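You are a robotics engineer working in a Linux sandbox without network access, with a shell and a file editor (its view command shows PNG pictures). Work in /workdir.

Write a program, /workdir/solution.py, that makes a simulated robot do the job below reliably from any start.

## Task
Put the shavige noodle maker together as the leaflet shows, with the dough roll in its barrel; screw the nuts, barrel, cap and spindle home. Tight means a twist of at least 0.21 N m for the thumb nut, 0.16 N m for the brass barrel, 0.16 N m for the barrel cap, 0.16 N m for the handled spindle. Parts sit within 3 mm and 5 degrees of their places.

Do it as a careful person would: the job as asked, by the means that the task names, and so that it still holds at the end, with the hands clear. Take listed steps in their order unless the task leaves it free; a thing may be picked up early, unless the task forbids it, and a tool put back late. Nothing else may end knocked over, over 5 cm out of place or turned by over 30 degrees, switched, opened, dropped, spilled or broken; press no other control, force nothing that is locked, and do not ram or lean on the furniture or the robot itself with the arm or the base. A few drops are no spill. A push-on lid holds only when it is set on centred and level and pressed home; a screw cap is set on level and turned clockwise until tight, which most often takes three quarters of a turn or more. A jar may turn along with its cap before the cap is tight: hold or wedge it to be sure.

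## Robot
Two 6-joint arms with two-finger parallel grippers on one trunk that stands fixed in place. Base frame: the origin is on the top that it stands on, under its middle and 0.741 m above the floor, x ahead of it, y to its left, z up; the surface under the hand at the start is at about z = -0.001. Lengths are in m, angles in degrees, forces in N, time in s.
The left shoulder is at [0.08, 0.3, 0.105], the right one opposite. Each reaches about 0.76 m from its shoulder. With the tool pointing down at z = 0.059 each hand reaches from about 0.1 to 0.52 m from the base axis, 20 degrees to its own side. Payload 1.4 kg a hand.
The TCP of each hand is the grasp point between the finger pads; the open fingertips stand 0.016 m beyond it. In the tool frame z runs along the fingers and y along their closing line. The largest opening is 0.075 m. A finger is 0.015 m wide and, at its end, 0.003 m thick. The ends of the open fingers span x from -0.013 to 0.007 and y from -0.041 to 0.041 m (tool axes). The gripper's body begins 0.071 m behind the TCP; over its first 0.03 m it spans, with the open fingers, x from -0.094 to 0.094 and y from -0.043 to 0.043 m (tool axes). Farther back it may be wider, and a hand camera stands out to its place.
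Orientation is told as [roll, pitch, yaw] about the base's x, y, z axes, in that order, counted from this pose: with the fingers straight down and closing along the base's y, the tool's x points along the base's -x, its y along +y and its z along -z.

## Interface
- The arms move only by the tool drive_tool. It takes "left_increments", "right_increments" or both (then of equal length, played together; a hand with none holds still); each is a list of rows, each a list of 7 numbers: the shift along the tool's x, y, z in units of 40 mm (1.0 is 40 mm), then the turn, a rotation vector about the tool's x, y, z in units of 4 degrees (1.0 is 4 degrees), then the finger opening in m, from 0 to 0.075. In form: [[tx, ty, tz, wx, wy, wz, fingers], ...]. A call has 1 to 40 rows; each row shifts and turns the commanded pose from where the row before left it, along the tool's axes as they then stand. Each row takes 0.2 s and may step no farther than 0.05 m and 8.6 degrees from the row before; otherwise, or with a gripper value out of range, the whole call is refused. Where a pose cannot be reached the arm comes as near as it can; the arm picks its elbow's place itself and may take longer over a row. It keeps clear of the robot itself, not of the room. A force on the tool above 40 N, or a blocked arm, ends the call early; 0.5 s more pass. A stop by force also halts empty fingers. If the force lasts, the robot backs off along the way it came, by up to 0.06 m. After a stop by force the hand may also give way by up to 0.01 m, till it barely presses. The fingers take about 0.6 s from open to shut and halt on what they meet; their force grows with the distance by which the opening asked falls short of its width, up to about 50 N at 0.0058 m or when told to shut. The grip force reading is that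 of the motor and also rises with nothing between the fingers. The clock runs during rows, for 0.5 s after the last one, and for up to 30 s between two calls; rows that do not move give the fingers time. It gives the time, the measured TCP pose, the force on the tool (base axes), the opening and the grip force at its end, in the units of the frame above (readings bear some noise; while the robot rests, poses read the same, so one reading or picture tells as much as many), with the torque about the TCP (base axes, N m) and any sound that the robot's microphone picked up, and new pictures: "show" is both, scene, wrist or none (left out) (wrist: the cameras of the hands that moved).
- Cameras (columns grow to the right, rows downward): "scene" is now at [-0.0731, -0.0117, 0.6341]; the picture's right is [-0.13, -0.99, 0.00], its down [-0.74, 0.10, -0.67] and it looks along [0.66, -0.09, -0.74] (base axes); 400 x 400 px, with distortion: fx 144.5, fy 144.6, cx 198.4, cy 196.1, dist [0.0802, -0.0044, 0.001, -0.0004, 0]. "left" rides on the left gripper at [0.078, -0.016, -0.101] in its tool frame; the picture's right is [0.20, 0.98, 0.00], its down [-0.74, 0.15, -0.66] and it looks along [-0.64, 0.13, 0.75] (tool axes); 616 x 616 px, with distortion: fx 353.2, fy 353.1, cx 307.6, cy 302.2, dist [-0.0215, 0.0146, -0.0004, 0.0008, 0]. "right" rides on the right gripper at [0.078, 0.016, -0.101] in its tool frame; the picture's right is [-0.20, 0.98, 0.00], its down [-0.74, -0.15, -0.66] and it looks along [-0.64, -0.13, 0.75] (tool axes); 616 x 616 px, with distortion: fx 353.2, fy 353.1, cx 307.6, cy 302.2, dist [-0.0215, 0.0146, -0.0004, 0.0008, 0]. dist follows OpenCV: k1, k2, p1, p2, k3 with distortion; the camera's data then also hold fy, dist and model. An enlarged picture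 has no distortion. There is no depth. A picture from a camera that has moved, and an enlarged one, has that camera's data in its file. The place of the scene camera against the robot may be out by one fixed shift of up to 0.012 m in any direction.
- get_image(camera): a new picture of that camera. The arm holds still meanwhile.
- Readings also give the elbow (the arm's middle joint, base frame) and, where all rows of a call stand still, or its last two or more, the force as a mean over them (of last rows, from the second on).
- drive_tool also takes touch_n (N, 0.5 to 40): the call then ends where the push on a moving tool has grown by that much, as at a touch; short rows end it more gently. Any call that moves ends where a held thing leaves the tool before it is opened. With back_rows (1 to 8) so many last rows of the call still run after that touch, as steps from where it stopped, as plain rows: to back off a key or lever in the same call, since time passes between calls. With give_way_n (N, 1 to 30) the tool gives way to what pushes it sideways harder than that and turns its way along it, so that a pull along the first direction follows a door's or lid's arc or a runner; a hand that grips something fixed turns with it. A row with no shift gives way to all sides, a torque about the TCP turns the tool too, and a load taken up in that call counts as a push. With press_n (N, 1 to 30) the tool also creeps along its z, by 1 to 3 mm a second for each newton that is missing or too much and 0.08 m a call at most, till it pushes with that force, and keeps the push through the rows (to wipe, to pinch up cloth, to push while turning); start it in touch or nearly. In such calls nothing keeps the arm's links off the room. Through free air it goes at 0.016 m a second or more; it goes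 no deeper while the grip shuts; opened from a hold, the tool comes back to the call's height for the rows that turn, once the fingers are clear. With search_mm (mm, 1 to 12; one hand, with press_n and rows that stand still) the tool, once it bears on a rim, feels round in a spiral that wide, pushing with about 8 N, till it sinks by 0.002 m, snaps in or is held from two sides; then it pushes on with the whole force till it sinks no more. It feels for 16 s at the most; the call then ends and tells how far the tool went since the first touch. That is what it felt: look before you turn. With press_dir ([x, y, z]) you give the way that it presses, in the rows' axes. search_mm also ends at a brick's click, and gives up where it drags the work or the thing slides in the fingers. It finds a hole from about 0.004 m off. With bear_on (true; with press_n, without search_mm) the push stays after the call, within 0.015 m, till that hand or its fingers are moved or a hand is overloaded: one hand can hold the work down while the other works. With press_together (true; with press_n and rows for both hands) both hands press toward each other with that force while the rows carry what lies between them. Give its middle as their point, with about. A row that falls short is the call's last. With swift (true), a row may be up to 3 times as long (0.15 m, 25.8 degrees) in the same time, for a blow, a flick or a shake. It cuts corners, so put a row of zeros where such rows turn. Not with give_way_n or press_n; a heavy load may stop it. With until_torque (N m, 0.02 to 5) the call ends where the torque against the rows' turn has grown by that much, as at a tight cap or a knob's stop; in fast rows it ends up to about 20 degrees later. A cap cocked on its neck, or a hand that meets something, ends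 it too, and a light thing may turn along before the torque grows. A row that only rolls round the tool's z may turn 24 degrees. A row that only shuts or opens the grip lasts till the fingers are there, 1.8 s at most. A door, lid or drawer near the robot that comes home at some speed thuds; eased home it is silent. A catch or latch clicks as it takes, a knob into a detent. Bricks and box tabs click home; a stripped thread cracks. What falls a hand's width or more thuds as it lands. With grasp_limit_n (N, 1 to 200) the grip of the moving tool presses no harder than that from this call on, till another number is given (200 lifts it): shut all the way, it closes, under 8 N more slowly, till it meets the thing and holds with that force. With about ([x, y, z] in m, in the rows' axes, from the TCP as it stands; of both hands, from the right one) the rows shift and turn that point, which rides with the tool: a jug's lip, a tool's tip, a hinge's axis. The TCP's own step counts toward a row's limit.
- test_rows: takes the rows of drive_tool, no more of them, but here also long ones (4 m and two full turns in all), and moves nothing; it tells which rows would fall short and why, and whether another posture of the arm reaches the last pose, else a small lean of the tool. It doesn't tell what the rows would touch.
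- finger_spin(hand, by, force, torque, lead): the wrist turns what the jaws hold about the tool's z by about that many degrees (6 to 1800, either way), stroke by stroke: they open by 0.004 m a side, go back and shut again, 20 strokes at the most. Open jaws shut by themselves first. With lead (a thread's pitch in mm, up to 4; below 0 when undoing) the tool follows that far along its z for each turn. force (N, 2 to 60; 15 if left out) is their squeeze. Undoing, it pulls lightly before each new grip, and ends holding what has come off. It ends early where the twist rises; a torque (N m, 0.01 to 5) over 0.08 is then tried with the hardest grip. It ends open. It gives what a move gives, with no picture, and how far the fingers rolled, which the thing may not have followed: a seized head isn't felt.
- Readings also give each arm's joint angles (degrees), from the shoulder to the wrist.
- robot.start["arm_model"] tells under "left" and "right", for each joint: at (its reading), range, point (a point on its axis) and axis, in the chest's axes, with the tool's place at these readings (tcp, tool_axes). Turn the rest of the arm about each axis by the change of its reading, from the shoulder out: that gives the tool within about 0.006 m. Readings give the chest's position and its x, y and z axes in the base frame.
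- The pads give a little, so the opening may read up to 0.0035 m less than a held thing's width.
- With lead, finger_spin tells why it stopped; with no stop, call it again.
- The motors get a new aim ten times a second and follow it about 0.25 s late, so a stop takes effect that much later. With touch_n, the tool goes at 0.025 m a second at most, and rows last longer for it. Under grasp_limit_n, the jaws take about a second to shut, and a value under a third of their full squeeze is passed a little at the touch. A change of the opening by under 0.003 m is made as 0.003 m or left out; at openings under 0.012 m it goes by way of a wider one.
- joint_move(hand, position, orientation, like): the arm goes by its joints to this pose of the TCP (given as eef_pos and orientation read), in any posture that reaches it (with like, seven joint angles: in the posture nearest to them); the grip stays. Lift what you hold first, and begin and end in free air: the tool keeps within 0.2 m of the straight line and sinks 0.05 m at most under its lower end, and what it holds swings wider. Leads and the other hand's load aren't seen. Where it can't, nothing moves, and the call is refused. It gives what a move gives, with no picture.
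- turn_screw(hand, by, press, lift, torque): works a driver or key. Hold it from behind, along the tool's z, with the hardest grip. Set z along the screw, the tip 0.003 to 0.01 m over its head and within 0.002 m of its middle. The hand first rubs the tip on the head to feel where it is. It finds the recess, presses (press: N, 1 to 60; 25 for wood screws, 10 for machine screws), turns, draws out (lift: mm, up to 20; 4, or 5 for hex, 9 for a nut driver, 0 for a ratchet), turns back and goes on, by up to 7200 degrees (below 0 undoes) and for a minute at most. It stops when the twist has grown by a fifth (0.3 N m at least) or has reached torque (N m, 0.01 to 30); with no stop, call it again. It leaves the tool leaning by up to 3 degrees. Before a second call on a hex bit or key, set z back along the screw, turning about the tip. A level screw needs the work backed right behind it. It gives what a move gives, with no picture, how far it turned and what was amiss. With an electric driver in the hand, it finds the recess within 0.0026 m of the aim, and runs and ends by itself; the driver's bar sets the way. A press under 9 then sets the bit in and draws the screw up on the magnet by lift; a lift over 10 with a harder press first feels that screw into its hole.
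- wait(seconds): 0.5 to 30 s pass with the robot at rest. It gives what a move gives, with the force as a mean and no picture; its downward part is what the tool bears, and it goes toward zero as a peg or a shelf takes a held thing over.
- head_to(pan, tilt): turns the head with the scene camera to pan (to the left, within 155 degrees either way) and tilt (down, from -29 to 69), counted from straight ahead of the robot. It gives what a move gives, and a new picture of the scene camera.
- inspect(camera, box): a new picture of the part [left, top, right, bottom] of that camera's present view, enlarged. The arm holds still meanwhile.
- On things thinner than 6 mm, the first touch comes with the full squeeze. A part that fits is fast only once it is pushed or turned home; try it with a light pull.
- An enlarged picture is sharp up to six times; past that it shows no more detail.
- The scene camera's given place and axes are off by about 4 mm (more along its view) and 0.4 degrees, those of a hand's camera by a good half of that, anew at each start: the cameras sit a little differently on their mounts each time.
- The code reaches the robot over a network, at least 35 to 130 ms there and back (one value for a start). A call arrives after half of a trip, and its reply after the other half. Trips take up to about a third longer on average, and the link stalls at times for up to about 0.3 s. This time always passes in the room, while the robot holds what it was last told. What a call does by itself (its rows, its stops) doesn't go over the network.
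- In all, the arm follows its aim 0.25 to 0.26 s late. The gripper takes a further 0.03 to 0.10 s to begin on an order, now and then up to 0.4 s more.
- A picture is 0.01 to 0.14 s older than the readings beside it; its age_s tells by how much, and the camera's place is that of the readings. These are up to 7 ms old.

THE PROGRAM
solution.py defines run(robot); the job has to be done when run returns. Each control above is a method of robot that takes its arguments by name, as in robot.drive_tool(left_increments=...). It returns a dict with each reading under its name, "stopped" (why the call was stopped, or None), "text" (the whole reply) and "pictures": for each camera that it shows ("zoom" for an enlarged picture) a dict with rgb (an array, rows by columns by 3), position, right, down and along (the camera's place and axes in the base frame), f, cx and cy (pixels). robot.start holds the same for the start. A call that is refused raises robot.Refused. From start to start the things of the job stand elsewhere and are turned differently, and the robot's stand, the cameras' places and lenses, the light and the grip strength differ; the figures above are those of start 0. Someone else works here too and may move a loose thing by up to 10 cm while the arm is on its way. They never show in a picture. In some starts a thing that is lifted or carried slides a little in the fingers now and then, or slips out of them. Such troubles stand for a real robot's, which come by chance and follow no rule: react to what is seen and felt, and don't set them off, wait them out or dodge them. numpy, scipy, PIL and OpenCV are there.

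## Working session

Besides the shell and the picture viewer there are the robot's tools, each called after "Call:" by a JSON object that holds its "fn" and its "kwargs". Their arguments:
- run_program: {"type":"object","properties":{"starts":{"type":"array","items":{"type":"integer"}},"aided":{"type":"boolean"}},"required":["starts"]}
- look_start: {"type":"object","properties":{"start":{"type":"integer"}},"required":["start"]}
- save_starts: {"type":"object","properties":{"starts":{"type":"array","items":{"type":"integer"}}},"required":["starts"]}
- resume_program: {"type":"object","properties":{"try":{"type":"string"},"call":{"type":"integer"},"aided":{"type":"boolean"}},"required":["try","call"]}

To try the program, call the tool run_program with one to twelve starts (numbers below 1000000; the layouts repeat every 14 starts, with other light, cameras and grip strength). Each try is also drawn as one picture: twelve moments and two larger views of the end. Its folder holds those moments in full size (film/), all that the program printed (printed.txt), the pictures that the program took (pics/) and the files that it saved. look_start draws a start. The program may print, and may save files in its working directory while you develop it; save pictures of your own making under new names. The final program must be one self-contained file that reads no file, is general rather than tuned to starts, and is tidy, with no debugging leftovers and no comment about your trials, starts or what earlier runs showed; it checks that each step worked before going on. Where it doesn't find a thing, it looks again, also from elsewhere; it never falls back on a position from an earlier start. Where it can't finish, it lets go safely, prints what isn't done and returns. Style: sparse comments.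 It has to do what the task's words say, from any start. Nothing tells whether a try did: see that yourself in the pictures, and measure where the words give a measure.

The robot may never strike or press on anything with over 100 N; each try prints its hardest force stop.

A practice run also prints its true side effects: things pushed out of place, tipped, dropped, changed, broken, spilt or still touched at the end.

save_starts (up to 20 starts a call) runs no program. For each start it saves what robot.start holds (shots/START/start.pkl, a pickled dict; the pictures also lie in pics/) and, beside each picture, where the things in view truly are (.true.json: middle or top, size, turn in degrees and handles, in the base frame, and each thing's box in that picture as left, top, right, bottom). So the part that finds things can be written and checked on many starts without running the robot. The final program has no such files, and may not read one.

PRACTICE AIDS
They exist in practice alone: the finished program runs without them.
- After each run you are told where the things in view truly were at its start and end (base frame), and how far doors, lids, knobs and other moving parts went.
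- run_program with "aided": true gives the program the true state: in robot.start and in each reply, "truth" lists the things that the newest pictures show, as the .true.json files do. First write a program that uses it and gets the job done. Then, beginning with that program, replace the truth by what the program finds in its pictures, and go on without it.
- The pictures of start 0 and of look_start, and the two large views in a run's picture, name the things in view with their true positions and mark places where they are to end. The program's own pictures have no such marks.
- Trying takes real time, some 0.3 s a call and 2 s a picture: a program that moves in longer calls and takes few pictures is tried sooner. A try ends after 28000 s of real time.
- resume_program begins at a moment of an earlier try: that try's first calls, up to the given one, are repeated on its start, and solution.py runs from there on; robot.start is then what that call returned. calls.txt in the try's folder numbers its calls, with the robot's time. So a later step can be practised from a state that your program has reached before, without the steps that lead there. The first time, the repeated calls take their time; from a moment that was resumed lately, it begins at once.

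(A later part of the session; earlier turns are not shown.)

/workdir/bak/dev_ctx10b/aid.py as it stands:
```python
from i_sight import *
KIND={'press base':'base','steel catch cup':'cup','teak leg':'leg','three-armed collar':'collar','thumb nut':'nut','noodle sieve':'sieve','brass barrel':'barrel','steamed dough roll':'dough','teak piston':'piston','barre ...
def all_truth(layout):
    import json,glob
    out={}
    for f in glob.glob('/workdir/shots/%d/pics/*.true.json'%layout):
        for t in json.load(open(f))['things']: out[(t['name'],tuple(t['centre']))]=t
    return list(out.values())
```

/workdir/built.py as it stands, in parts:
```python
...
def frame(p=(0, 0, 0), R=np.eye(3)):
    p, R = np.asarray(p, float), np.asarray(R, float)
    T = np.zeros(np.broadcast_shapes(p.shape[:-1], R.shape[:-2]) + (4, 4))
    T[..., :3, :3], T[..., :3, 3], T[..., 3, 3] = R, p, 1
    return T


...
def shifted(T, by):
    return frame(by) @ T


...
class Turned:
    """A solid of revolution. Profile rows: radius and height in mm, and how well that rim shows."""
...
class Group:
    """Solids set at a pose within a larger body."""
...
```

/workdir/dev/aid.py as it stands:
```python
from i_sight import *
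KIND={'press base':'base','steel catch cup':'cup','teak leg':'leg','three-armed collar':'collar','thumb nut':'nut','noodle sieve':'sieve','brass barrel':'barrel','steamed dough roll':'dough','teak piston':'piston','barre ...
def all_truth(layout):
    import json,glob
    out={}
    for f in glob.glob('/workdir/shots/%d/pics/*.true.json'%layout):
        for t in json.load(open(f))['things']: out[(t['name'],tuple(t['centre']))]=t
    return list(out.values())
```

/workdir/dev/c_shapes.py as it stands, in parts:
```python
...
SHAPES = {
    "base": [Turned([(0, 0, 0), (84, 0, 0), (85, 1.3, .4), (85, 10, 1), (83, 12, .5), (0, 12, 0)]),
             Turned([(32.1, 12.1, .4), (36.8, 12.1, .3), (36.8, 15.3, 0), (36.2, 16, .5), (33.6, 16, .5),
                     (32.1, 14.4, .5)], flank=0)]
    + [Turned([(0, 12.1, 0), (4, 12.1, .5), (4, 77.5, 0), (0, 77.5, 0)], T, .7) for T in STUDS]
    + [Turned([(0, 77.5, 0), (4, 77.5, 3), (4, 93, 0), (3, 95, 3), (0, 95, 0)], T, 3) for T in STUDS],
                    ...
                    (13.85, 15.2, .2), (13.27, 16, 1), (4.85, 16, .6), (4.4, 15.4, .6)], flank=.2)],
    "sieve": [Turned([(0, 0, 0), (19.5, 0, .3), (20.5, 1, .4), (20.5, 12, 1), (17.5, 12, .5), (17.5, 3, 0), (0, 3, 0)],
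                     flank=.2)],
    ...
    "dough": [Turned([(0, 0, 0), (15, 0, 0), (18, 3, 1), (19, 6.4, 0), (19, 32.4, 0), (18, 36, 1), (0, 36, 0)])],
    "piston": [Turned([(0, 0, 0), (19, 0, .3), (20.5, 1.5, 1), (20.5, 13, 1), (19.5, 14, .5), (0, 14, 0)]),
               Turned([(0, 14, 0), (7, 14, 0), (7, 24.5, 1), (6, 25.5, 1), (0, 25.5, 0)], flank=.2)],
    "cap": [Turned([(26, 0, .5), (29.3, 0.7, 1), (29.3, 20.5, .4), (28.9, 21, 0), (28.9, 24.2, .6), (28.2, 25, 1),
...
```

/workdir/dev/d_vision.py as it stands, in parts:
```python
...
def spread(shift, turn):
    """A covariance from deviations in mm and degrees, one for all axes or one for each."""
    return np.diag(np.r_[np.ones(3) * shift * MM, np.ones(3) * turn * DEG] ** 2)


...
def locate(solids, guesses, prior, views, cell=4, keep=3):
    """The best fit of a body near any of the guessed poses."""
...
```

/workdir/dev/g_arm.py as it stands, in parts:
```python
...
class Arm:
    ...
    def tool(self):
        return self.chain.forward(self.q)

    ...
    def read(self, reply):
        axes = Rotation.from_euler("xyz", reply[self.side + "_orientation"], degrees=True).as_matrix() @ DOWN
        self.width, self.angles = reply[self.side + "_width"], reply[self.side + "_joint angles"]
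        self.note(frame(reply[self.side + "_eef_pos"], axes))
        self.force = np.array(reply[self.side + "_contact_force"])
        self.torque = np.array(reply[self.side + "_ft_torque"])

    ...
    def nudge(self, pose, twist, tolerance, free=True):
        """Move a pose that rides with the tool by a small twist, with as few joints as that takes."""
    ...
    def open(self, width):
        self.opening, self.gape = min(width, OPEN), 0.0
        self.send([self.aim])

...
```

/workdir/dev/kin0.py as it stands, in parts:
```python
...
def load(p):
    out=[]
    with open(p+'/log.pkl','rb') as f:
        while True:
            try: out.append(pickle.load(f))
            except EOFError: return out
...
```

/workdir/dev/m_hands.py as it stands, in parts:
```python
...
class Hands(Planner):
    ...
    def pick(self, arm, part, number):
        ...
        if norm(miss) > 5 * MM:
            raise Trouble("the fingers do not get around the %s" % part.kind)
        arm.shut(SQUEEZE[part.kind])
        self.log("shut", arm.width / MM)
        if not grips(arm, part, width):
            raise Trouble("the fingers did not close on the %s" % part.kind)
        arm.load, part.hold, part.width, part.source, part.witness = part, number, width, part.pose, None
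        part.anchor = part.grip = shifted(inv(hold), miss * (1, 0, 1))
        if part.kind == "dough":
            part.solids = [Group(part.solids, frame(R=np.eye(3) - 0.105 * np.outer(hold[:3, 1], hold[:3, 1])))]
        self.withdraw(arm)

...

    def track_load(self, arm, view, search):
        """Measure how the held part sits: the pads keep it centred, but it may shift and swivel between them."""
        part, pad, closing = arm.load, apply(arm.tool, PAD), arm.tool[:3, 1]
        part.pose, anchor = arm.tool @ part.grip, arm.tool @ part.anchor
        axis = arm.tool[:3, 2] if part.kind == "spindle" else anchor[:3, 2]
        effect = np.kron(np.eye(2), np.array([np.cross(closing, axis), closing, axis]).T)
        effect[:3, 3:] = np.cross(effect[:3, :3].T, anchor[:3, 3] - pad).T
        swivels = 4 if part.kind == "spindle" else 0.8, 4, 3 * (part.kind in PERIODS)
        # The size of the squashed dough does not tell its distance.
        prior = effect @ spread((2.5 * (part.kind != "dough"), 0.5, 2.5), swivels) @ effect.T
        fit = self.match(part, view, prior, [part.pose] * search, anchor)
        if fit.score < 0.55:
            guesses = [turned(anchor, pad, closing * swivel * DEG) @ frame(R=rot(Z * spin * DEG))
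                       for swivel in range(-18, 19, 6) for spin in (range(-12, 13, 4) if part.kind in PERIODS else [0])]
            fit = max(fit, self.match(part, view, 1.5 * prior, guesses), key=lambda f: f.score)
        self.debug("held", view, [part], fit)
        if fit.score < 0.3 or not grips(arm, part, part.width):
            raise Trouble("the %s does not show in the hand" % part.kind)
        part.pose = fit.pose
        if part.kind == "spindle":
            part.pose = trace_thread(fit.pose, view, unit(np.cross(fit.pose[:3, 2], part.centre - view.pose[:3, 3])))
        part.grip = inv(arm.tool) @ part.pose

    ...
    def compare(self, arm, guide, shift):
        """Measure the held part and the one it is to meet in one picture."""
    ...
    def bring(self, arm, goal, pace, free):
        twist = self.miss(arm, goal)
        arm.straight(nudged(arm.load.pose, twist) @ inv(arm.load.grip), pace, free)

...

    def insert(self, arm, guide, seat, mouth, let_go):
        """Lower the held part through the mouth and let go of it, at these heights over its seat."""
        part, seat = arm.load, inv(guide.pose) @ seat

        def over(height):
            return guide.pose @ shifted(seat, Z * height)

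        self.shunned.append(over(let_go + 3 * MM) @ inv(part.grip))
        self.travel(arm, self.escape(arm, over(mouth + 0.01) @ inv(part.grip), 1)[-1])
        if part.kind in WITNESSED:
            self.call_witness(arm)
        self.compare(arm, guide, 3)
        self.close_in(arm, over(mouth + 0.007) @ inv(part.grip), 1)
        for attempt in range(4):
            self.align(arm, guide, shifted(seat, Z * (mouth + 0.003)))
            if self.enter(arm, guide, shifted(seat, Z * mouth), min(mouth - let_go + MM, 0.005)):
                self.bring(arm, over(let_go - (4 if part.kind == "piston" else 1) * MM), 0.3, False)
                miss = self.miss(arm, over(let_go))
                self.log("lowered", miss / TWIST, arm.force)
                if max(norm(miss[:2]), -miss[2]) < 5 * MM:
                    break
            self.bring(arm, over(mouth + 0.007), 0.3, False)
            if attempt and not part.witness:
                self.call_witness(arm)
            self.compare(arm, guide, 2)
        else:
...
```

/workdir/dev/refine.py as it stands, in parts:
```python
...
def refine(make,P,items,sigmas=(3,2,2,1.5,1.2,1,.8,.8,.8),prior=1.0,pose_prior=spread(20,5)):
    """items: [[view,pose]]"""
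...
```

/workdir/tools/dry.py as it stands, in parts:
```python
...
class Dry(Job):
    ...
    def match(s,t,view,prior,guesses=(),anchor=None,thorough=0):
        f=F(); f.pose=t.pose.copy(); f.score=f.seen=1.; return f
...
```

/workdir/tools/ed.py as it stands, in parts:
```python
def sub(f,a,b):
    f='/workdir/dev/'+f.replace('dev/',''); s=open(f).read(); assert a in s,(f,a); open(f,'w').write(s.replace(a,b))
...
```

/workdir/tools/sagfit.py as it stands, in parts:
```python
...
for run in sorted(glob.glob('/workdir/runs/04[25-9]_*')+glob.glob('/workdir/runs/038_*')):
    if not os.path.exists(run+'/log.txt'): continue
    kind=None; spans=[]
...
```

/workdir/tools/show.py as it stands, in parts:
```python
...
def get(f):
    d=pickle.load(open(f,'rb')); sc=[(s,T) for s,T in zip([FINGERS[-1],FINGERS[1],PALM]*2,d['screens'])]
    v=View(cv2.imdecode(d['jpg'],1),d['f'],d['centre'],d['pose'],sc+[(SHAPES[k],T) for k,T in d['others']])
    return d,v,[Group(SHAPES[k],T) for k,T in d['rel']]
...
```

View /workdir/v/a.png

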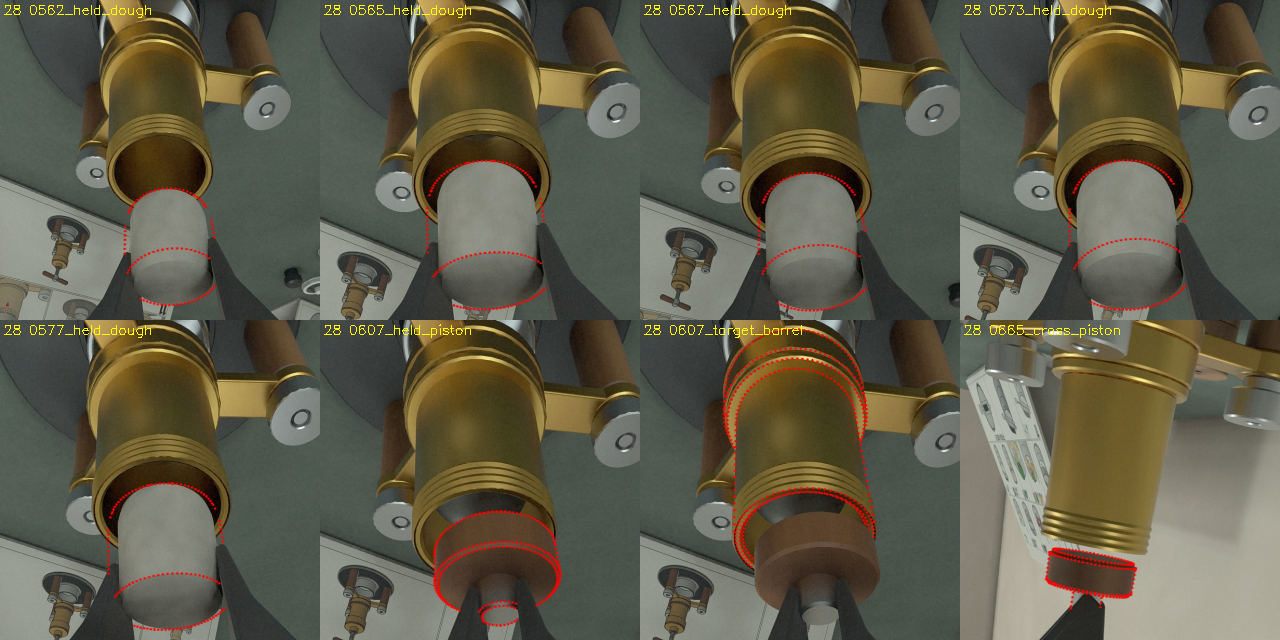

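```bash
cd /workdir; cat tools/show.py; cat dev/d_vision.py; sed -n 1,40p dev/i_sight.py; cat dev/refine.py
```

```text
# show.py run cols size pattern... : overlays of debug fits -> v/a.png
import sys,glob,pickle,os; sys.path.insert(0,'/workdir/dev'); sys.path.insert(0,'/workdir/tools')
from f_body import *
from devtools import overlay, U
from lm import mont
def get(f):
    d=pickle.load(open(f,'rb')); sc=[(s,T) for s,T in zip([FINGERS[-1],FINGERS[1],PALM]*2,d['screens'])]
    v=View(cv2.imdecode(d['jpg'],1),d['f'],d['centre'],d['pose'],sc+[(SHAPES[k],T) for k,T in d['others']])
    return d,v,[Group(SHAPES[k],T) for k,T in d['rel']]
if __name__=='__main__':
    raw='raw' in sys.argv; fs=[f for p in sys.argv[4:] for f in sorted(glob.glob(f'/workdir/runs/{sys.argv[1]}/dbg/*{p}*.pkl'))]; ims=[]
    fs=fs[:int(os.environ.get('N',24))]
    for f in fs:
        d,v,s=get(f); ims.append(overlay(v,[] if raw else [(s,d['fit'])],int(sys.argv[3])))
    mont(ims,int(sys.argv[2]),int(sys.argv[3]),[f.split('/')[-3][9:]+' '+os.path.basename(f)[:-4] for f in fs])
from c_shapes import *


class View:
    """An undistorted picture, the pose of its camera and the bodies that may stand in the way."""

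    BINS = 12

    def __init__(self, rgb, f, centre, pose, screens=(), valid=None):
        self.rgb, self.f, self.centre, self.pose = rgb, f, np.array(centre, float), pose
        self.screens = list(screens)
        self.valid = np.ones(rgb.shape[:2], bool) if valid is None else valid
        smooth = cv2.GaussianBlur(np.sqrt(rgb.astype(np.float32) + 8), (0, 0), 0.8)
        self.gx, self.gy = (cv2.Scharr(smooth, cv2.CV_32F, k, 1 - k) / 32 for k in (1, 0))
        self.grain = max(0.03, np.median(norm(self.gx[::3, ::3], axis=2)[self.valid[::3, ::3]]))
        self.maps = {}

    def behind(self, screens):
        twin = copy.copy(self)
        twin.screens = self.screens + screens
        return twin

    def project(self, points):
        c = (points - self.pose[:3, 3]) @ self.pose[:3, :3]
        return c[..., :2] / np.maximum(c[..., 2:], 1e-4) * self.f + self.centre

    def on_plane(self, pixels, z):
        x = (np.asarray(pixels, float) - self.centre) / self.f
        rays = np.concatenate([x, np.ones_like(x[..., :1])], -1) @ self.pose[:3, :3].T
        return self.pose[:3, 3] + rays * (z - self.pose[2, 3]) / rays[..., 2:]

    def sees(self, points):
        u, v = np.round(self.project(points)).astype(int).T
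        seen = (u > 2) & (v > 2) & (u < self.valid.shape[1] - 3) & (v < self.valid.shape[0] - 3)
        seen[seen] = self.valid[v[seen], u[seen]]
        seen[seen] = ~hidden(self.screens, self.pose[:3, 3], points[seen])
        return seen

    def edge_maps(self, cell):
        """For each direction, how near an edge of that direction is, on a grid of cell pixels."""
        if cell not in self.maps:
            xx, yy, xy = (cv2.GaussianBlur(cv2.transform(a * b, np.ones((1, 3))), (0, 0), 0.7) for a, b in
                          ((self.gx, self.gx), (self.gy, self.gy), (self.gx, self.gy)))
            power, angle = cv2.cartToPolar(xx - yy, 2 * xy)
            strength, maps = power / (power + float(4.5 * self.grain) ** 2), []
            for k in range(self.BINS):
                m = strength * np.exp(4 * np.cos(angle - 2 * np.pi * k / self.BINS) - 4)
                m = cv2.dilate(m, np.ones((cell | 1, cell | 1)))[::cell, ::cell]
                maps.append(np.pad(cv2.GaussianBlur(m, (0, 0), 0.8), 1))
            self.maps[cell] = np.array(maps)
        return self.maps[cell]

    def edges_across(self, pixels, normals, reach):
        """Offsets and strengths of the edges met along each normal."""
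        steps = np.arange(-reach - 1, reach + 2)
        where = (pixels[:, None] + steps[:, None] * normals[:, None]).astype(np.float32)
        gx, gy = (cv2.remap(g, where, None, cv2.INTER_LINEAR) for g in (self.gx, self.gy))
        nx, ny = normals.T[..., None, None]
        across, along = norm(gx * nx + gy * ny, axis=2), norm(gy * nx - gx * ny, axis=2)
        a, b, c = across[:, :-2], across[:, 1:-1], across[:, 2:]
        power = np.maximum(b ** 2 - 4 * along[:, 1:-1] ** 2, 0) * (b > a) * (b >= c)
        offsets = steps[1:-1] + np.clip((c - a) / np.maximum(4 * b - 2 * a - 2 * c, 1e-6), -0.5, 0.5)
        return offsets, power / (power + (3 * self.grain) ** 2)


class Outline:
    """The edges of a body as one view should show them."""

    def __init__(self, solids, pose, view, spacing=5):
        eye = view.pose[:3, 3]
        local_eye = apply(inv(pose), eye)
        rows = np.vstack([s.edges(local_eye, spacing * norm(local_eye) / view.f) for s in solids])
        rows = rows[~hidden([(solids, np.eye(4))], local_eye, rows[:, :3])]
        self.whole = rows[:, 6].sum()
        rows = rows[view.sees(apply(pose, rows[:, :3]))]
        self.points, self.weights = apply(pose, rows[:, :3]), rows[:, 6]
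        self.pixels = view.project(self.points)
        along = view.project(self.points + 1e-5 * rows[:, 3:6] @ pose[:3, :3].T) - self.pixels
        self.normals = unit(along[:, ::-1] * [1, -1])
        self.bins = np.round(heading(self.normals.T) / np.pi * View.BINS).astype(int) % View.BINS
        moves = [*np.eye(3)] + [np.cross(axis, self.points - pose[:3, 3]) for axis in np.eye(3)]
        self.flow = np.stack([(view.project(self.points + 1e-6 * m) - self.pixels) / 1e-6 for m in moves], -1)


class Fit:
    """A body's pose pulled onto the edges in some views.

    score is the share of its unhidden edges that the pictures show and seen the share that is unhidden. evidence
    also grows with their length. info is the inverse covariance that the pictures give for a twist of the pose.
    """

    def __init__(self, solids, pose, prior, views, widths=(4, 1.6, 0.8), start=None):
        self.pose = pose if start is None else start
        self.score, self.seen, self.evidence, self.info = 0.0, 0.0, 0.0, np.zeros((6, 6))
        stiffness = inv(prior + 1e-12 * np.eye(6))
        for width in widths:
            lines = [(Outline(solids, self.pose, v), v) for v in views]
            whole = sum(o.whole for o, _ in lines)
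            lines = [(o, v) for o, v in lines if len(o.weights) > 5]
            if not lines:
                self.score = self.seen = self.evidence = 0.0
                return
            found = [v.edges_across(o.pixels, o.normals, int(3 * width) + 2) for o, v in lines]
            offsets, strengths = (np.vstack(column) for column in zip(*found))
            slope = np.vstack([np.einsum("nk,nkj->nj", o.normals, o.flow) for o, _ in lines])
            weights = np.concatenate([o.weights for o, _ in lines])
            trust = min(1.0, 60 / weights.sum())
            away, twist = gap(pose, self.pose), np.zeros(6)
            for sigma in np.maximum(width * np.array([1, 1, 0.85, 0.7, 0.6, 0.5, 0.5]), 0.7):
                misses = offsets - (slope @ twist)[:, None]
                likely = strengths * np.exp(-0.5 * (misses / sigma) ** 2)
                total = likely.sum(1)
                pull = weights * trust / (total + 0.15) / max(sigma / 1.4, 0.7) ** 2
                self.info = slope.T @ (slope * (pull * total)[:, None])
                push = slope.T @ (pull * (likely * misses).sum(1)) - stiffness @ (away + twist)
                twist = twist + np.linalg.solve(self.info + stiffness, push)
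            self.pose = nudged(self.pose, twist)
            misses = offsets - (slope @ twist)[:, None]
            self.score = np.average((strengths * np.exp(-0.5 * (misses / 1.3) ** 2)).max(1), weights=weights)
            self.seen, self.evidence = weights.sum() / whole, (self.score - 0.3) * np.sqrt(weights.sum())


def spread(shift, turn):
    """A covariance from deviations in mm and degrees, one for all axes or one for each."""
    return np.diag(np.r_[np.ones(3) * shift * MM, np.ones(3) * turn * DEG] ** 2)


def slide(solids, pose, prior, view, cell, keep):
    """The best places for a body's outline when it is slid over the picture, as (score, pose)."""
    line = Outline(solids, pose, view, 3 + cell)
    if len(line.weights) < 8:
        return []
    pick = slice(None, None, len(line.weights) // 260 + 1)
    flow = np.average(line.flow, 0, line.weights)
    scatter = flow @ prior @ flow.T + np.eye(2)
    limit = np.minimum(3 * np.sqrt(np.diag(scatter)), 300) // cell + 1
    grid = cell * np.stack(np.meshgrid(*(np.arange(-n, n + 1) for n in limit)), -1)
    far = np.einsum("...i,ij,...j", grid, inv(scatter), grid)
    gain, near = prior @ flow.T @ inv(scatter), far < 10
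    maps = view.edge_maps(cell)
    where = (line.pixels[pick, :, None] + line.flow[pick] @ gain @ grid[near].T) / cell + 1.5
    u, v = (np.clip(where[:, k], 0, maps.shape[2 - k] - 1).astype(int) for k in (0, 1))
    score = np.zeros(far.shape)
    score[near] = np.average(maps[line.bins[pick, None], v, u], 0, line.weights[pick]) * (1 - 0.008 * far[near])
    peaks = np.argwhere((score == ndimage.maximum_filter(score, 5)) & (score > 0.75 * score.max()))
    peaks = sorted(map(tuple, peaks), key=lambda at: -score[at])[:keep]
    return [(score[at], nudged(pose, gain @ grid[at])) for at in peaks]


def locate(solids, guesses, prior, views, cell=4, keep=3):
    """The best fit of a body near any of the guessed poses."""
    starts = [(score, guess, start) for guess in guesses
              for score, start in slide(solids, guess, prior, views[0], cell, keep)]
    starts = sorted(starts, key=lambda s: -s[0])[:keep] or [(0, guesses[0], guesses[0])]
    widths = (1.2 * cell, 0.6 * cell, 1.4, 0.8)
    return max((Fit(solids, guess, prior, views, widths, start) for _, guess, start in starts),
               key=lambda fit: fit.score)


def shake(solids, fit, prior, view):
    """Better a fit that may have caught on wrong edges, by random jumps of some pixels in all its freedoms."""
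    rng = np.random.default_rng(0)
    for reach in (20, 10, 14, 7):
        line = Outline(solids, fit.pose, view, 10)
        if len(line.weights) < 8:
            break
        slope, shares = np.einsum("nk,nkj->nj", line.normals, line.flow), line.weights / line.weights.sum()
        stiffness = slope.T @ (slope * shares[:, None]) * 6 / reach ** 2 + inv(prior + 1e-12 * np.eye(6))
        jumps = rng.normal(size=(4000, 6)) @ inv(np.linalg.cholesky(stiffness))
        strengths = view.edges_across(line.pixels, line.normals, 4 * reach)[1]
        strengths = ndimage.gaussian_filter1d(ndimage.maximum_filter1d(strengths, reach // 2 | 1), reach / 6)
        steps = np.clip(slope @ jumps.T + 4 * reach + 0.5, 0, 8 * reach).astype(int)
        best = np.argsort(shares @ np.take_along_axis(strengths, steps, 1))[-4:]
        fit = max([fit] + [Fit(solids, nudged(fit.pose, jump), prior, [view], (reach / 3, reach / 5, 1.4, 0.8))
                           for jump in jumps[best]], key=lambda f: f.score)
    return fit


def trace_thread(pose, view, way):
    """The spindle's pose, shifted and leant along way so that its shank lies on the stripes of the thread."""
    axis = pose[:3, 2]
    side = unit(np.cross(axis, pose[:3, 3] - view.pose[:3, 3]))
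    points = pose[:3, 3] + np.moveaxis(np.mgrid[0:224, -64:65], 0, -1) @ (axis, side) * MM / 4
    strip = cv2.remap(np.sqrt(np.float32(view.rgb) + 8), np.float32(view.project(points)), None, cv2.INTER_LINEAR)
    strip = np.pad(cv2.GaussianBlur(strip, (0, 0), 1), ((8, 8), (0, 0), (0, 0)), "edge")
    # Only stripes differ more over half a pitch than over a whole one.
    half, whole = (cv2.blur(norm(step, axis=2), (1, 24))
                   for step in (strip[12:-4] - strip[4:-12], strip[16:] - strip[:-16]))
    band = cv2.blur(cv2.blur(np.clip((half - whole) / (half + whole + 1e-3) - 0.1, 0, 0.4), (49, 1)), (7, 1))
    (tip, top), rows = np.mgrid[-36:37, -36:37].reshape(2, -1), np.arange(2, 224, 4)
    score = band[rows, np.int32(64.5 + tip[:, None] + np.outer(top - tip, rows / 224))].mean(1)
    best = (score * (1 - 2e-5 * tip ** 2 - 1.5e-4 * top ** 2)).argmax()
    if score[best] < 0.05 or abs(way @ side) < 0.4:
        return pose
    return nudged(pose, np.r_[way * tip[best], np.cross(axis, way) * (top - tip)[best] / 0.056] * MM / 4 / (way @ side))
from h_bench import *


def around(things, margin):
    points = np.vstack([apply(thing.pose, thing.skin[::5]) for thing in things])
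    return np.vstack([points + margin * axis for axis in np.vstack([np.eye(3), -np.eye(3)])])


def in_line(eye, a, b):
    rays = np.array([a.centre, b.centre]) - eye
    return norm(unit(rays[0]) - unit(rays[1])) < ((a.reach, b.reach) / norm(rays, axis=1)).sum()


class Sight(Bench):
    """Measuring things with the cameras, and the arms' errors with them."""

    def __init__(self, robot):
        super().__init__(robot)
        self.built, self.sightings, self.fingers = [], [], {}

    @property
    def base(self):
        return self.built[0]

    def match(self, thing, view, prior, guesses=(), anchor=None, thorough=False):
        """Fit a thing near any of the guesses or, without them, from where it is thought to be; nothing is moved."""
        eye = view.pose[:3, 3]
        view = view.behind([(t.solids, t.pose) for t in self.things if t is not thing and in_line(eye, t, thing)])
        if not len(guesses):
            return Fit(thing.solids, thing.pose if anchor is None else anchor, prior, [view], start=thing.pose)
        scale = view.f / norm(thing.centre - eye) * np.sqrt(prior[:2, :2].max())
        fit = locate(thing.solids, guesses, prior, [view], int(np.clip(scale / 7, 2, 8)))
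        return shake(thing.solids, fit, prior, view) if thorough else fit

    def shift(self, things, pose):
        change = pose @ inv(things[0].pose)
        for thing in things:
            thing.pose = change @ thing.pose

    def viewpoints(self, arm, point, near, far, lowest, count=600, leans=(-20, 45)):
from dbg import *
from scipy.spatial import cKDTree
def refine(make,P,items,sigmas=(3,2,2,1.5,1.2,1,.8,.8,.8),prior=1.0,pose_prior=spread(20,5)):
    """items: [[view,pose]]"""
    keys=list(P); n=len(keys); P0=dict(P)
    for sg in sigmas:
        S=make(**P); Sd=[make(**{**P,k:P[k]+1e-4}) for k in keys]
        H=np.eye(n)/prior**2; g=np.array([P0[k]-P[k] for k in keys])/prior**2; keep=[]; sc=[]
        for it in items:
            v,T=it; o=Outline(S,T,v,3); Jp=[]
            for s in Sd:
                o2=Outline(s,T,v,3); d,i=cKDTree(o2.pixels).query(o.pixels)
                Jp.append(((o2.pixels[i]-o.pixels)*o.normals).sum(1)/1e-4*(d<0.01))
            Jp=np.array(Jp).T; J=np.einsum('nk,nkj->nj',o.normals,o.flow)
            off,st=v.edges_across(o.pixels,o.normals,int(3*sg)+2)
            l=st*np.exp(-.5*(off/sg)**2); tot=l.sum(1); m=(l*off).sum(1)/(tot+1e-9); w=o.weights*tot/(tot+.15)/sg**2*0.3
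            sc.append(np.average((st*np.exp(-.5*(off/1.3)**2)).max(1),weights=o.weights))
            A=np.linalg.inv(J.T@(J*w[:,None])+inv(pose_prior)); B=J.T@(Jp*w[:,None]); a=J.T@(w*m)
            H+=Jp.T@(Jp*w[:,None])-B.T@A@B; g+=Jp.T@(w*m)-B.T@A@a; keep.append((A,B,a))
        d=np.linalg.solve(H,g)
        for k,x in zip(keys,d): P[k]+=x
        for it,(A,B,a) in zip(items,keep): it[1]=nudged(it[1],A@(a-B@d))
    print('score %.2f'%np.mean(sc),' '.join('%s=%.2f(%.2f)'%(k,P[k],s) for k,s in zip(keys,np.sqrt(np.diag(inv(H))))))
    return P
def profile_image(items,rr,zz,at=np.eye(4),solids=None,res=.1):
    r=np.arange(*rr,res)*MM; z=np.arange(*zz,res)[::-1]*MM; R,Zz=np.meshgrid(r,z); acc=np.zeros(R.shape); n=0
    for v,T in items:
        for a in np.arange(0,360,6)*DEG:
            u=v.project(apply(T@at,np.stack([R*np.cos(a),R*np.sin(a),Zz],-1))); u2=v.project(apply(T@at,np.stack([R*np.cos(a+1e-4),R*np.sin(a+1e-4),Zz],-1)))
            t=unit(u2-u); gx,gy=(cv2.remap(g,u.astype(np.float32),None,cv2.INTER_LINEAR) for g in (v.gx,v.gy))
            ac=norm(gx*t[...,1:]-gy*t[...,:1],axis=2); al=norm(gx*t[...,:1]+gy*t[...,1:],axis=2)
            p=np.maximum(ac-4*al,0); acc+=p/(p+10*v.grain)
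    im=np.repeat((255*(acc/acc.max())**1.5).astype(np.uint8)[...,None],3,2)
    for x in range(int(np.ceil(rr[0]/5))*5,int(rr[1]),5): im[::4,int((x-rr[0])/res)]=(0,90,200); cv2.putText(im,str(x),(int((x-rr[0])/res),im.shape[0]-3),0,.35,(0,255,255))
    for x in range(int(np.ceil(zz[0]/5))*5,int(zz[1]),5): y=len(z)-1-int(round((x-zz[0])/res)); im[y,::4]=(0,90,200); cv2.putText(im,str(x),(0,y),0,.35,(0,255,255))
    for s in solids or []:
        for a,b in zip(s.r,s.z): cv2.circle(im,(int((a/MM-rr[0])/res),len(z)-1-int((b/MM-zz[0])/res)),1,(255,0,0),-1)
    return im
```

```bash
cd /workdir; cat > tools/dsq.py <<'E'
import sys,glob,re; sys.path.insert(0,'tools')
from show import *
for run in sorted(glob.glob('runs/04[2-7]_*')):
    fs=sorted(glob.glob(run+'/dbg/*_held_dough.pkl'))
    if not fs: continue
    log=open(run+'/log.txt').read(); w=re.findall(r'shut (\S+)',log[:log.index('held dough')])[-1]
    d,v,s=get(fs[min(1,len(fs)-1)]); tool=d['screens'][2]; T=d['fit']; c=T[:3,:3].T@tool[:3,1]
    out=[]
    for k in np.arange(.80,.97,.02):
        sol=[Group(SHAPES['dough'],frame(R=np.eye(3)-(1-k)*np.outer(c,c)))]
        ax=np.kron(np.eye(2),np.array([np.cross(tool[:3,1],Z),tool[:3,1],Z]).T)
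        f=locate(sol,[T],ax@spread((1,.5,2.5),(.8,4,0))@ax.T,[v],3); out.append(f.score)
    print(run[5:],w,len(fs),'%.2f'%d['score'],np.array(out))
E
python tools/dsq.py
```

```text
042_start20 33.3 3 0.74 [0.46 0.49 0.59 0.68 0.85 0.75 0.72 0.6  0.5 ]
042_start22 33.3 4 0.58 [0.48 0.48 0.58 0.69 0.85 0.73 0.58 0.53 0.44]
042_start23 33.3 4 0.74 [0.42 0.45 0.46 0.6  0.79 0.69 0.54 0.5  0.44]
042_start26 33.3 4 0.70 [0.51 0.53 0.6  0.74 0.8  0.65 0.6  0.52 0.51]
042_start27 33.6 5 0.51 [0.39 0.42 0.44 0.51 0.59 0.7  0.61 0.49 0.47]
045_start25 33.6 4 0.58 [0.52 0.62 0.74 0.79 0.62 0.56 0.54 0.51 0.47]
045_start28 33.4 16 0.55 [0.46 0.55 0.72 0.78 0.6  0.53 0.51 0.49 0.48]
045_start30 33.0 4 0.70 [0.48 0.53 0.61 0.79 0.83 0.64 0.57 0.54 0.5 ]
045_start33 34.7 4 0.56 [0.52 0.62 0.78 0.74 0.59 0.53 0.48 0.46 0.44]
045_start34 34.3 5 0.53 [0.44 0.58 0.73 0.76 0.57 0.5  0.47 0.43 0.42]
045_start39 34.8 5 0.58 [0.41 0.45 0.46 0.5  0.54 0.59 0.76 0.77 0.62]
047_start34 34.3 4 0.54 [0.41 0.43 0.44 0.48 0.55 0.73 0.77 0.6  0.52]
```

```bash
cd /workdir; python - <<'E'
import sys; sys.path.insert(0,'dev')
from aid import *
seen={}
for l in range(3):
  for t in all_truth(l):
    if t['name'] in KIND: seen.setdefault(t['name'],[]).append(t.get('size'))
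for k,v in seen.items(): print(k,v[:3])
E
cat > tools/pref.py <<'E'
import sys,glob,re; sys.path.insert(0,'tools')
from show import *
from refine import refine
kind=sys.argv[1]
items=[]
for run in sorted(glob.glob('runs/04[2-7]_*')):
    for pat in ('held','cross','check'):
        for f in sorted(glob.glob(run+'/dbg/*_%s_%s.pkl'%(pat,kind)))[:1]:
            d,v,s=get(f)
            if d['score']>.55: items.append([v,d['fit']])
print(len(items))
if kind=='piston':
    mk=lambda r0,z0,z1,r1,h,k,kz,k1,kh:[Turned([(0,0,0),(r0,0,.3),(20.72,z0,1),(20.72,z1,1),(r1,h,.5),(0,h,0)]),Turned([(0,h,0),(k,h,0),(k,kz,1),(k1,kh,1),(0,kh,0)],flank=.2)]
    refine(mk,dict(r0=19.2,z0=1.5,z1=13.1,r1=19.7,h=14.1,k=7.05,kz=24.8,k1=6.05,kh=25.8),items,prior=.3)
else:
    mk=lambda r0,z0,h,ri,f:[Turned([(0,0,0),(r0,0,.3),(20.7,z0,.4),(20.7,h,1),(ri,h,.5),(ri,f,0),(0,f,0)],flank=.2)]
    refine(mk,dict(r0=19.7,z0=1,h=12.1,ri=17.65,f=3),items,prior=.3)
E
python tools/pref.py piston; python tools/pref.py sieve
```

```text
steel catch cup [[0.062, 0.062, 0.03], [0.062, 0.062, 0.03], [0.062, 0.062, 0.03]]
teak leg [[0.024, 0.023, 0.06], [0.024, 0.023, 0.06], [0.024, 0.023, 0.06]]
three-armed collar [[0.14, 0.125, 0.02], [0.14, 0.125, 0.02], [0.14, 0.125, 0.02]]
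noodle sieve [[0.041, 0.041, 0.012], [0.041, 0.041, 0.012], [0.041, 0.041, 0.012]]
steamed dough roll [[0.038, 0.038, 0.036], [0.038, 0.038, 0.036], [0.038, 0.038, 0.036]]
teak piston [[0.041, 0.041, 0.026], [0.041, 0.041, 0.026], [0.041, 0.041, 0.026]]
thumb nut [[0.028, 0.027, 0.016], [0.028, 0.027, 0.016], [0.028, 0.027, 0.016]]
brass barrel [[0.059, 0.059, 0.075], [0.059, 0.059, 0.075], [0.059, 0.059, 0.075]]
barrel cap [[0.059, 0.059, 0.041], [0.059, 0.059, 0.041], [0.059, 0.059, 0.041]]
handled spindle [[0.104, 0.02, 0.077], [0.104, 0.02, 0.077], [0.104, 0.02, 0.077]]
26
score 0.80 r0=19.15(0.10) z0=1.50(0.06) z1=13.01(0.06) r1=19.75(0.01) h=14.10(0.06) k=7.01(0.01) kz=24.51(0.06) k1=6.03(0.01) kh=25.61(0.06)
23
score 0.83 r0=19.69(0.28) z0=0.99(0.09) h=11.95(0.09) ri=17.66(0.01) f=3.00(0.30)
```

```bash
cd /workdir; cat tools/ed.py; python - <<'E'
import sys; sys.path.insert(0,'tools')
from ed import *
sub('dev/c_shapes.py','''[Turned([(0, 0, 0), (19.5, 0, .3), (20.5, 1, .4), (20.5, 12, 1), (17.5, 12, .5), (17.5, 3, 0), (0, 3, 0)],''','''[Turned([(0, 0, 0), (19.7, 0, .3), (20.7, 1, .4), (20.7, 12, 1), (17.7, 12, .5), (17.7, 3, 0), (0, 3, 0)],''')
sub('dev/c_shapes.py','''[Turned([(0, 0, 0), (19, 0, .3), (20.5, 1.5, 1), (20.5, 13, 1), (19.5, 14, .5), (0, 14, 0)]),
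               Turned([(0, 14, 0), (7, 14, 0), (7, 24.5, 1), (6, 25.5, 1), (0, 25.5, 0)], flank=.2)],''','''[Turned([(0, 0, 0), (19.2, 0, .3), (20.7, 1.5, 1), (20.7, 13, 1), (19.7, 14.1, .5), (0, 14.1, 0)]),
               Turned([(0, 14.1, 0), (7, 14.1, 0), (7, 24.5, 1), (6, 25.6, 1), (0, 25.6, 0)], flank=.2)],''')
sub('dev/m_hands.py','''        if part.kind == "dough":
            part.solids = [Group(part.solids, frame(R=np.eye(3) - 0.105 * np.outer(hold[:3, 1], hold[:3, 1])))]
''','')
sub('dev/m_hands.py','''        fit = self.match(part, view, prior, [part.pose] * search, anchor)
        if fit.score < 0.55:
''','''        if part.kind == "dough" and search:
            self.squash(part, view, prior)
        fit = self.match(part, view, prior, [part.pose] * search, anchor)
        if fit.score < 0.55:
''')
sub('dev/m_hands.py','''            fit = max(fit, self.match(part, view, 1.5 * prior, guesses), key=lambda f: f.score)
''','''            swivelled = self.match(part, view, 1.5 * prior, guesses)
            fit = swivelled if swivelled.score > fit.score + 0.025 else fit
''')
sub('dev/m_hands.py','''    def track_load(self, arm, view, search):
''','''    def squash(self, part, view, prior):
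        """Give a soft part the shape that it shows between the pads."""
        closing, shapes = part.anchor[1, :3], []
        for share in np.arange(0.04, 0.2, 0.012):
            part.solids = [Group(SHAPES[part.kind], frame(R=np.eye(3) - share * np.outer(closing, closing)))]
            shapes.append((self.match(part, view, prior, [part.pose]).score, part.solids))
        part.solids = max(shapes, key=lambda shape: shape[0])[1]

    def track_load(self, arm, view, search):
''')
sub('dev/m_hands.py','''                self.bring(arm, over(let_go - (4 if part.kind == "piston" else 1) * MM), 0.3, False)
''','''                self.bring(arm, over(let_go - (5 if part.kind == "piston" else 1) * MM), 0.3, False)
''')
sub('dev/m_hands.py','''        if part.kind == "spindle":
            twists =''','''        if part.kind == "piston":
            self.tamp(arm, guide, seat)
        if part.kind == "spindle":
            twists =''')
sub('dev/m_hands.py','''    def insert(self, arm, guide, seat, mouth, let_go):
''','''    def tamp(self, arm, guide, seat):
        """The dough lands aslant in the barrel; press it level with the piston, too lightly to dent it."""
        for _ in range(4):
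            self.compare(arm, guide, 1)
            miss = self.miss(arm, guide.pose @ shifted(seat, -2 * MM * Z))
            self.log("tamp", miss / TWIST, arm.force)
            if miss[2] > -1.5 * MM and norm(miss[3:]) < 1.5 * DEG:
                return
            arm.nudge(arm.load.pose, miss, (0.7, 0.7, 1, 0.8, 0.8, 20) * TWIST, False)

    def insert(self, arm, guide, seat, mouth, let_go):
''')
E
echo '{"34":{"peek":1,"resume":"045_start34/state_10.pkl","until":12},"28":{"peek":1,"resume":"045_start28/state_11.pkl","until":12}}' > inject.json; cd dev; python -c "import o_job"
```

```text
def sub(f,a,b):
    f='/workdir/dev/'+f.replace('dev/',''); s=open(f).read(); assert a in s,(f,a); open(f,'w').write(s.replace(a,b))
def between(f,a,b,new):
    f='/workdir/dev/'+f.replace('dev/',''); s=open(f).read(); i=s.index(a); j=s.index(b,i+1) if b else len(s); open(f,'w').write(s[:i]+new+s[j:])
```

Call:
{"fn": "resume_program", "kwargs": {"try": "045_start28", "call": 597, "aided": true}}

```text
start 28: the program ran to its end; ended at 1046 s after 26 calls; force stops 0; side effects: none; picture: runs/048_start28/film.png
truly, at the start (base frame, m): steel catch cup middle [0.34, -0.192, 0.006], turned 87.0 degrees; teak leg middle [0.177, 0.008, 0.021], turned 170.0 degrees; teak leg middle [0.254, 0.278, 0.021], turned -34.0 degrees; teak leg middle [0.476, 0.079, 0.021], turned -93.0 degrees; three-armed collar middle [0.462, 0.184, 0.001], turned 80.0 degrees; noodle sieve middle [0.323, -0.452, -0.003], turned -163.0 degrees; steamed dough roll middle [0.482, -0.155, 0.011], turned 80.0 degrees; teak piston middle [0.398, -0.321, 0.004], turned 92.0 degrees; thumb nut middle [0.19, 0.081, -0.001], turned 49.0 degrees; thumb nut middle [0.323,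 0.135, -0.001], turned 34.0 degrees; thumb nut middle [0.204, -0.104, -0.001], turned -110.0 degrees; brass barrel middle [0.5, -0.427, 0.018], turned -151.0 degrees; barrel cap middle [0.149, -0.191, 0.012], turned -68.0 degrees; handled spindle middle [0.192, -0.314, 0.001], turned -76.0 degrees; masoor dal cup middle [0.345, 0.345, 0.011], turned 87.0 degrees; window cup lid middle [0.425, 0.341, 0.001], turned 87.0 degrees
truly, at the end (base frame, m): steel catch cup middle [0.328, -0.049, 0.018], turned 63.0 degrees; teak leg middle [0.292, -0.105, 0.033], turned 143.0 degrees; teak leg middle [0.299, 0.009, 0.033], turned -108.0 degrees; teak leg middle [0.395, -0.053, 0.033], turned -109.0 degrees; three-armed collar middle [0.321, -0.034, 0.073], turned 26.0 degrees; teak piston middle [0.328, -0.05, 0.14], turned 133.0 degrees; thumb nut middle [0.292, -0.105, 0.079], turned -5.0 degrees; thumb nut middle [0.299, 0.009, 0.079], turned 0.0 degrees; thumb nut middle [0.395, -0.053, 0.079], turned -159.0 degrees; brass barrel middle [0.329, -0.049, 0.109], turned 157.0 degrees; barrel cap middle [0.149, -0.191, 0.012], turned -68.0 degrees; handled spindle middle [0.192, -0.314, 0.001], turned -76.0 degrees; tiffin tin middle [0.015, -0.672, 0.015], turned 87.0 degrees; tiffin tin middle [0.023, -0.522, 0.015], turned 87.0 degrees
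real 45 cpu 6 486816
```

```bash
cd /workdir; cat > tools/pk.sh <<'E'
grep -v "  target\|arrived\|sieve\|check\| miss" runs/$1/log.txt | sed "s/'name': //; s/'centre': //; s/'yaw': [-0-9.]*, //; s/steamed //; s/'foot_top_z': //" | tr -s ' ' | grep -v "released.*barrel\|above.*barrel" | cut -c1-140
E
sh tools/pk.sh 048_start28
```

```text
597 0s STEP 11 piston
597 0s move piston goal 1 lean 22.5 14.0 cost 0.67 0.35 2.36 0.0
602 1023s shut 12.5
605 1028s held piston score 0.76 seen 0.89 [-0.18 -0.26 -0.08 -0.02 0.02 0. ]
607 1029s held piston score 0.77 seen 0.89 [-0.02 -0. 0.02 0.02 0.04 0. ]
607 1029s align [ 1.7 -2.46 -0.68 -0.07 -0.09 0. ]
609 1030s held piston score 0.77 seen 0.89 [-0.03 -0.02 0.03 0. -0.02 0. ]
609 1030s align [-0.16 -0.42 -0.56 0.15 -0.18 0. ]
611 1031s held piston score 0.77 seen 0.90 [-0.03 0. 0.03 0.01 0. -0. ]
611 1031s enter [-0.59 -0.58 3.68 0.93 -0.79 -0. ] [-3.3 -3.5 -3.1]
612 1032s lowered [ 0.36 -0.78 1.41 -0.31 0.39 0. ] [4.8 5. 4.3]
613 1032s held piston score 0.72 seen 0.29 [ 0.21 0.26 0.13 0.86 -0.82 -0. ]
613 1032s tamp [-0.61 -0.81 -0.52 -1.04 1.13 0. ] [4.8 5. 4.3]
615 1033s held piston score 0.73 seen 0.34 [ 0.18 0.09 -0.11 0.02 -0.08 -0. ]
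615 1033s tamp [-0.72 -0.8 -1.25 -0.28 0.34 0. ] [-4.1 -4.1 -3.3]
616 1033s PEEK held {'dough roll', [0.33, -0.047, 0.109], 'tilt': 0, [0.09, 0.127]}
616 1033s PEEK held {'teak piston', [0.329, -0.048, 0.139], 'tilt': 1, [0.126, 0.152]}
616 1033s PEEK held {'brass barrel', [0.329, -0.049, 0.109], 'tilt': 0, [0.071, 0.146]}
619 1036s PEEK released {'dough roll', [0.329, -0.048, 0.109], 'tilt': 2, [0.09, 0.128]}
619 1036s PEEK released {'teak piston', [0.328, -0.05, 0.14], 'tilt': 2, [0.126, 0.153]}
620 1036s gauge piston score 0.84 seen 0.55 [-0.79 -0.14 -0.28 2.25 -1.22 -0. ]
620 1036s off seat piston [-0.65 0.48 -0.28] 2.55
622 1038s PEEK above {'dough roll', [0.329, -0.048, 0.109], 'tilt': 2, [0.09, 0.128]}
622 1038s PEEK above {'teak piston', [0.328, -0.05, 0.14], 'tilt': 2, [0.126, 0.153]}
622 1038s SAVE 12
```

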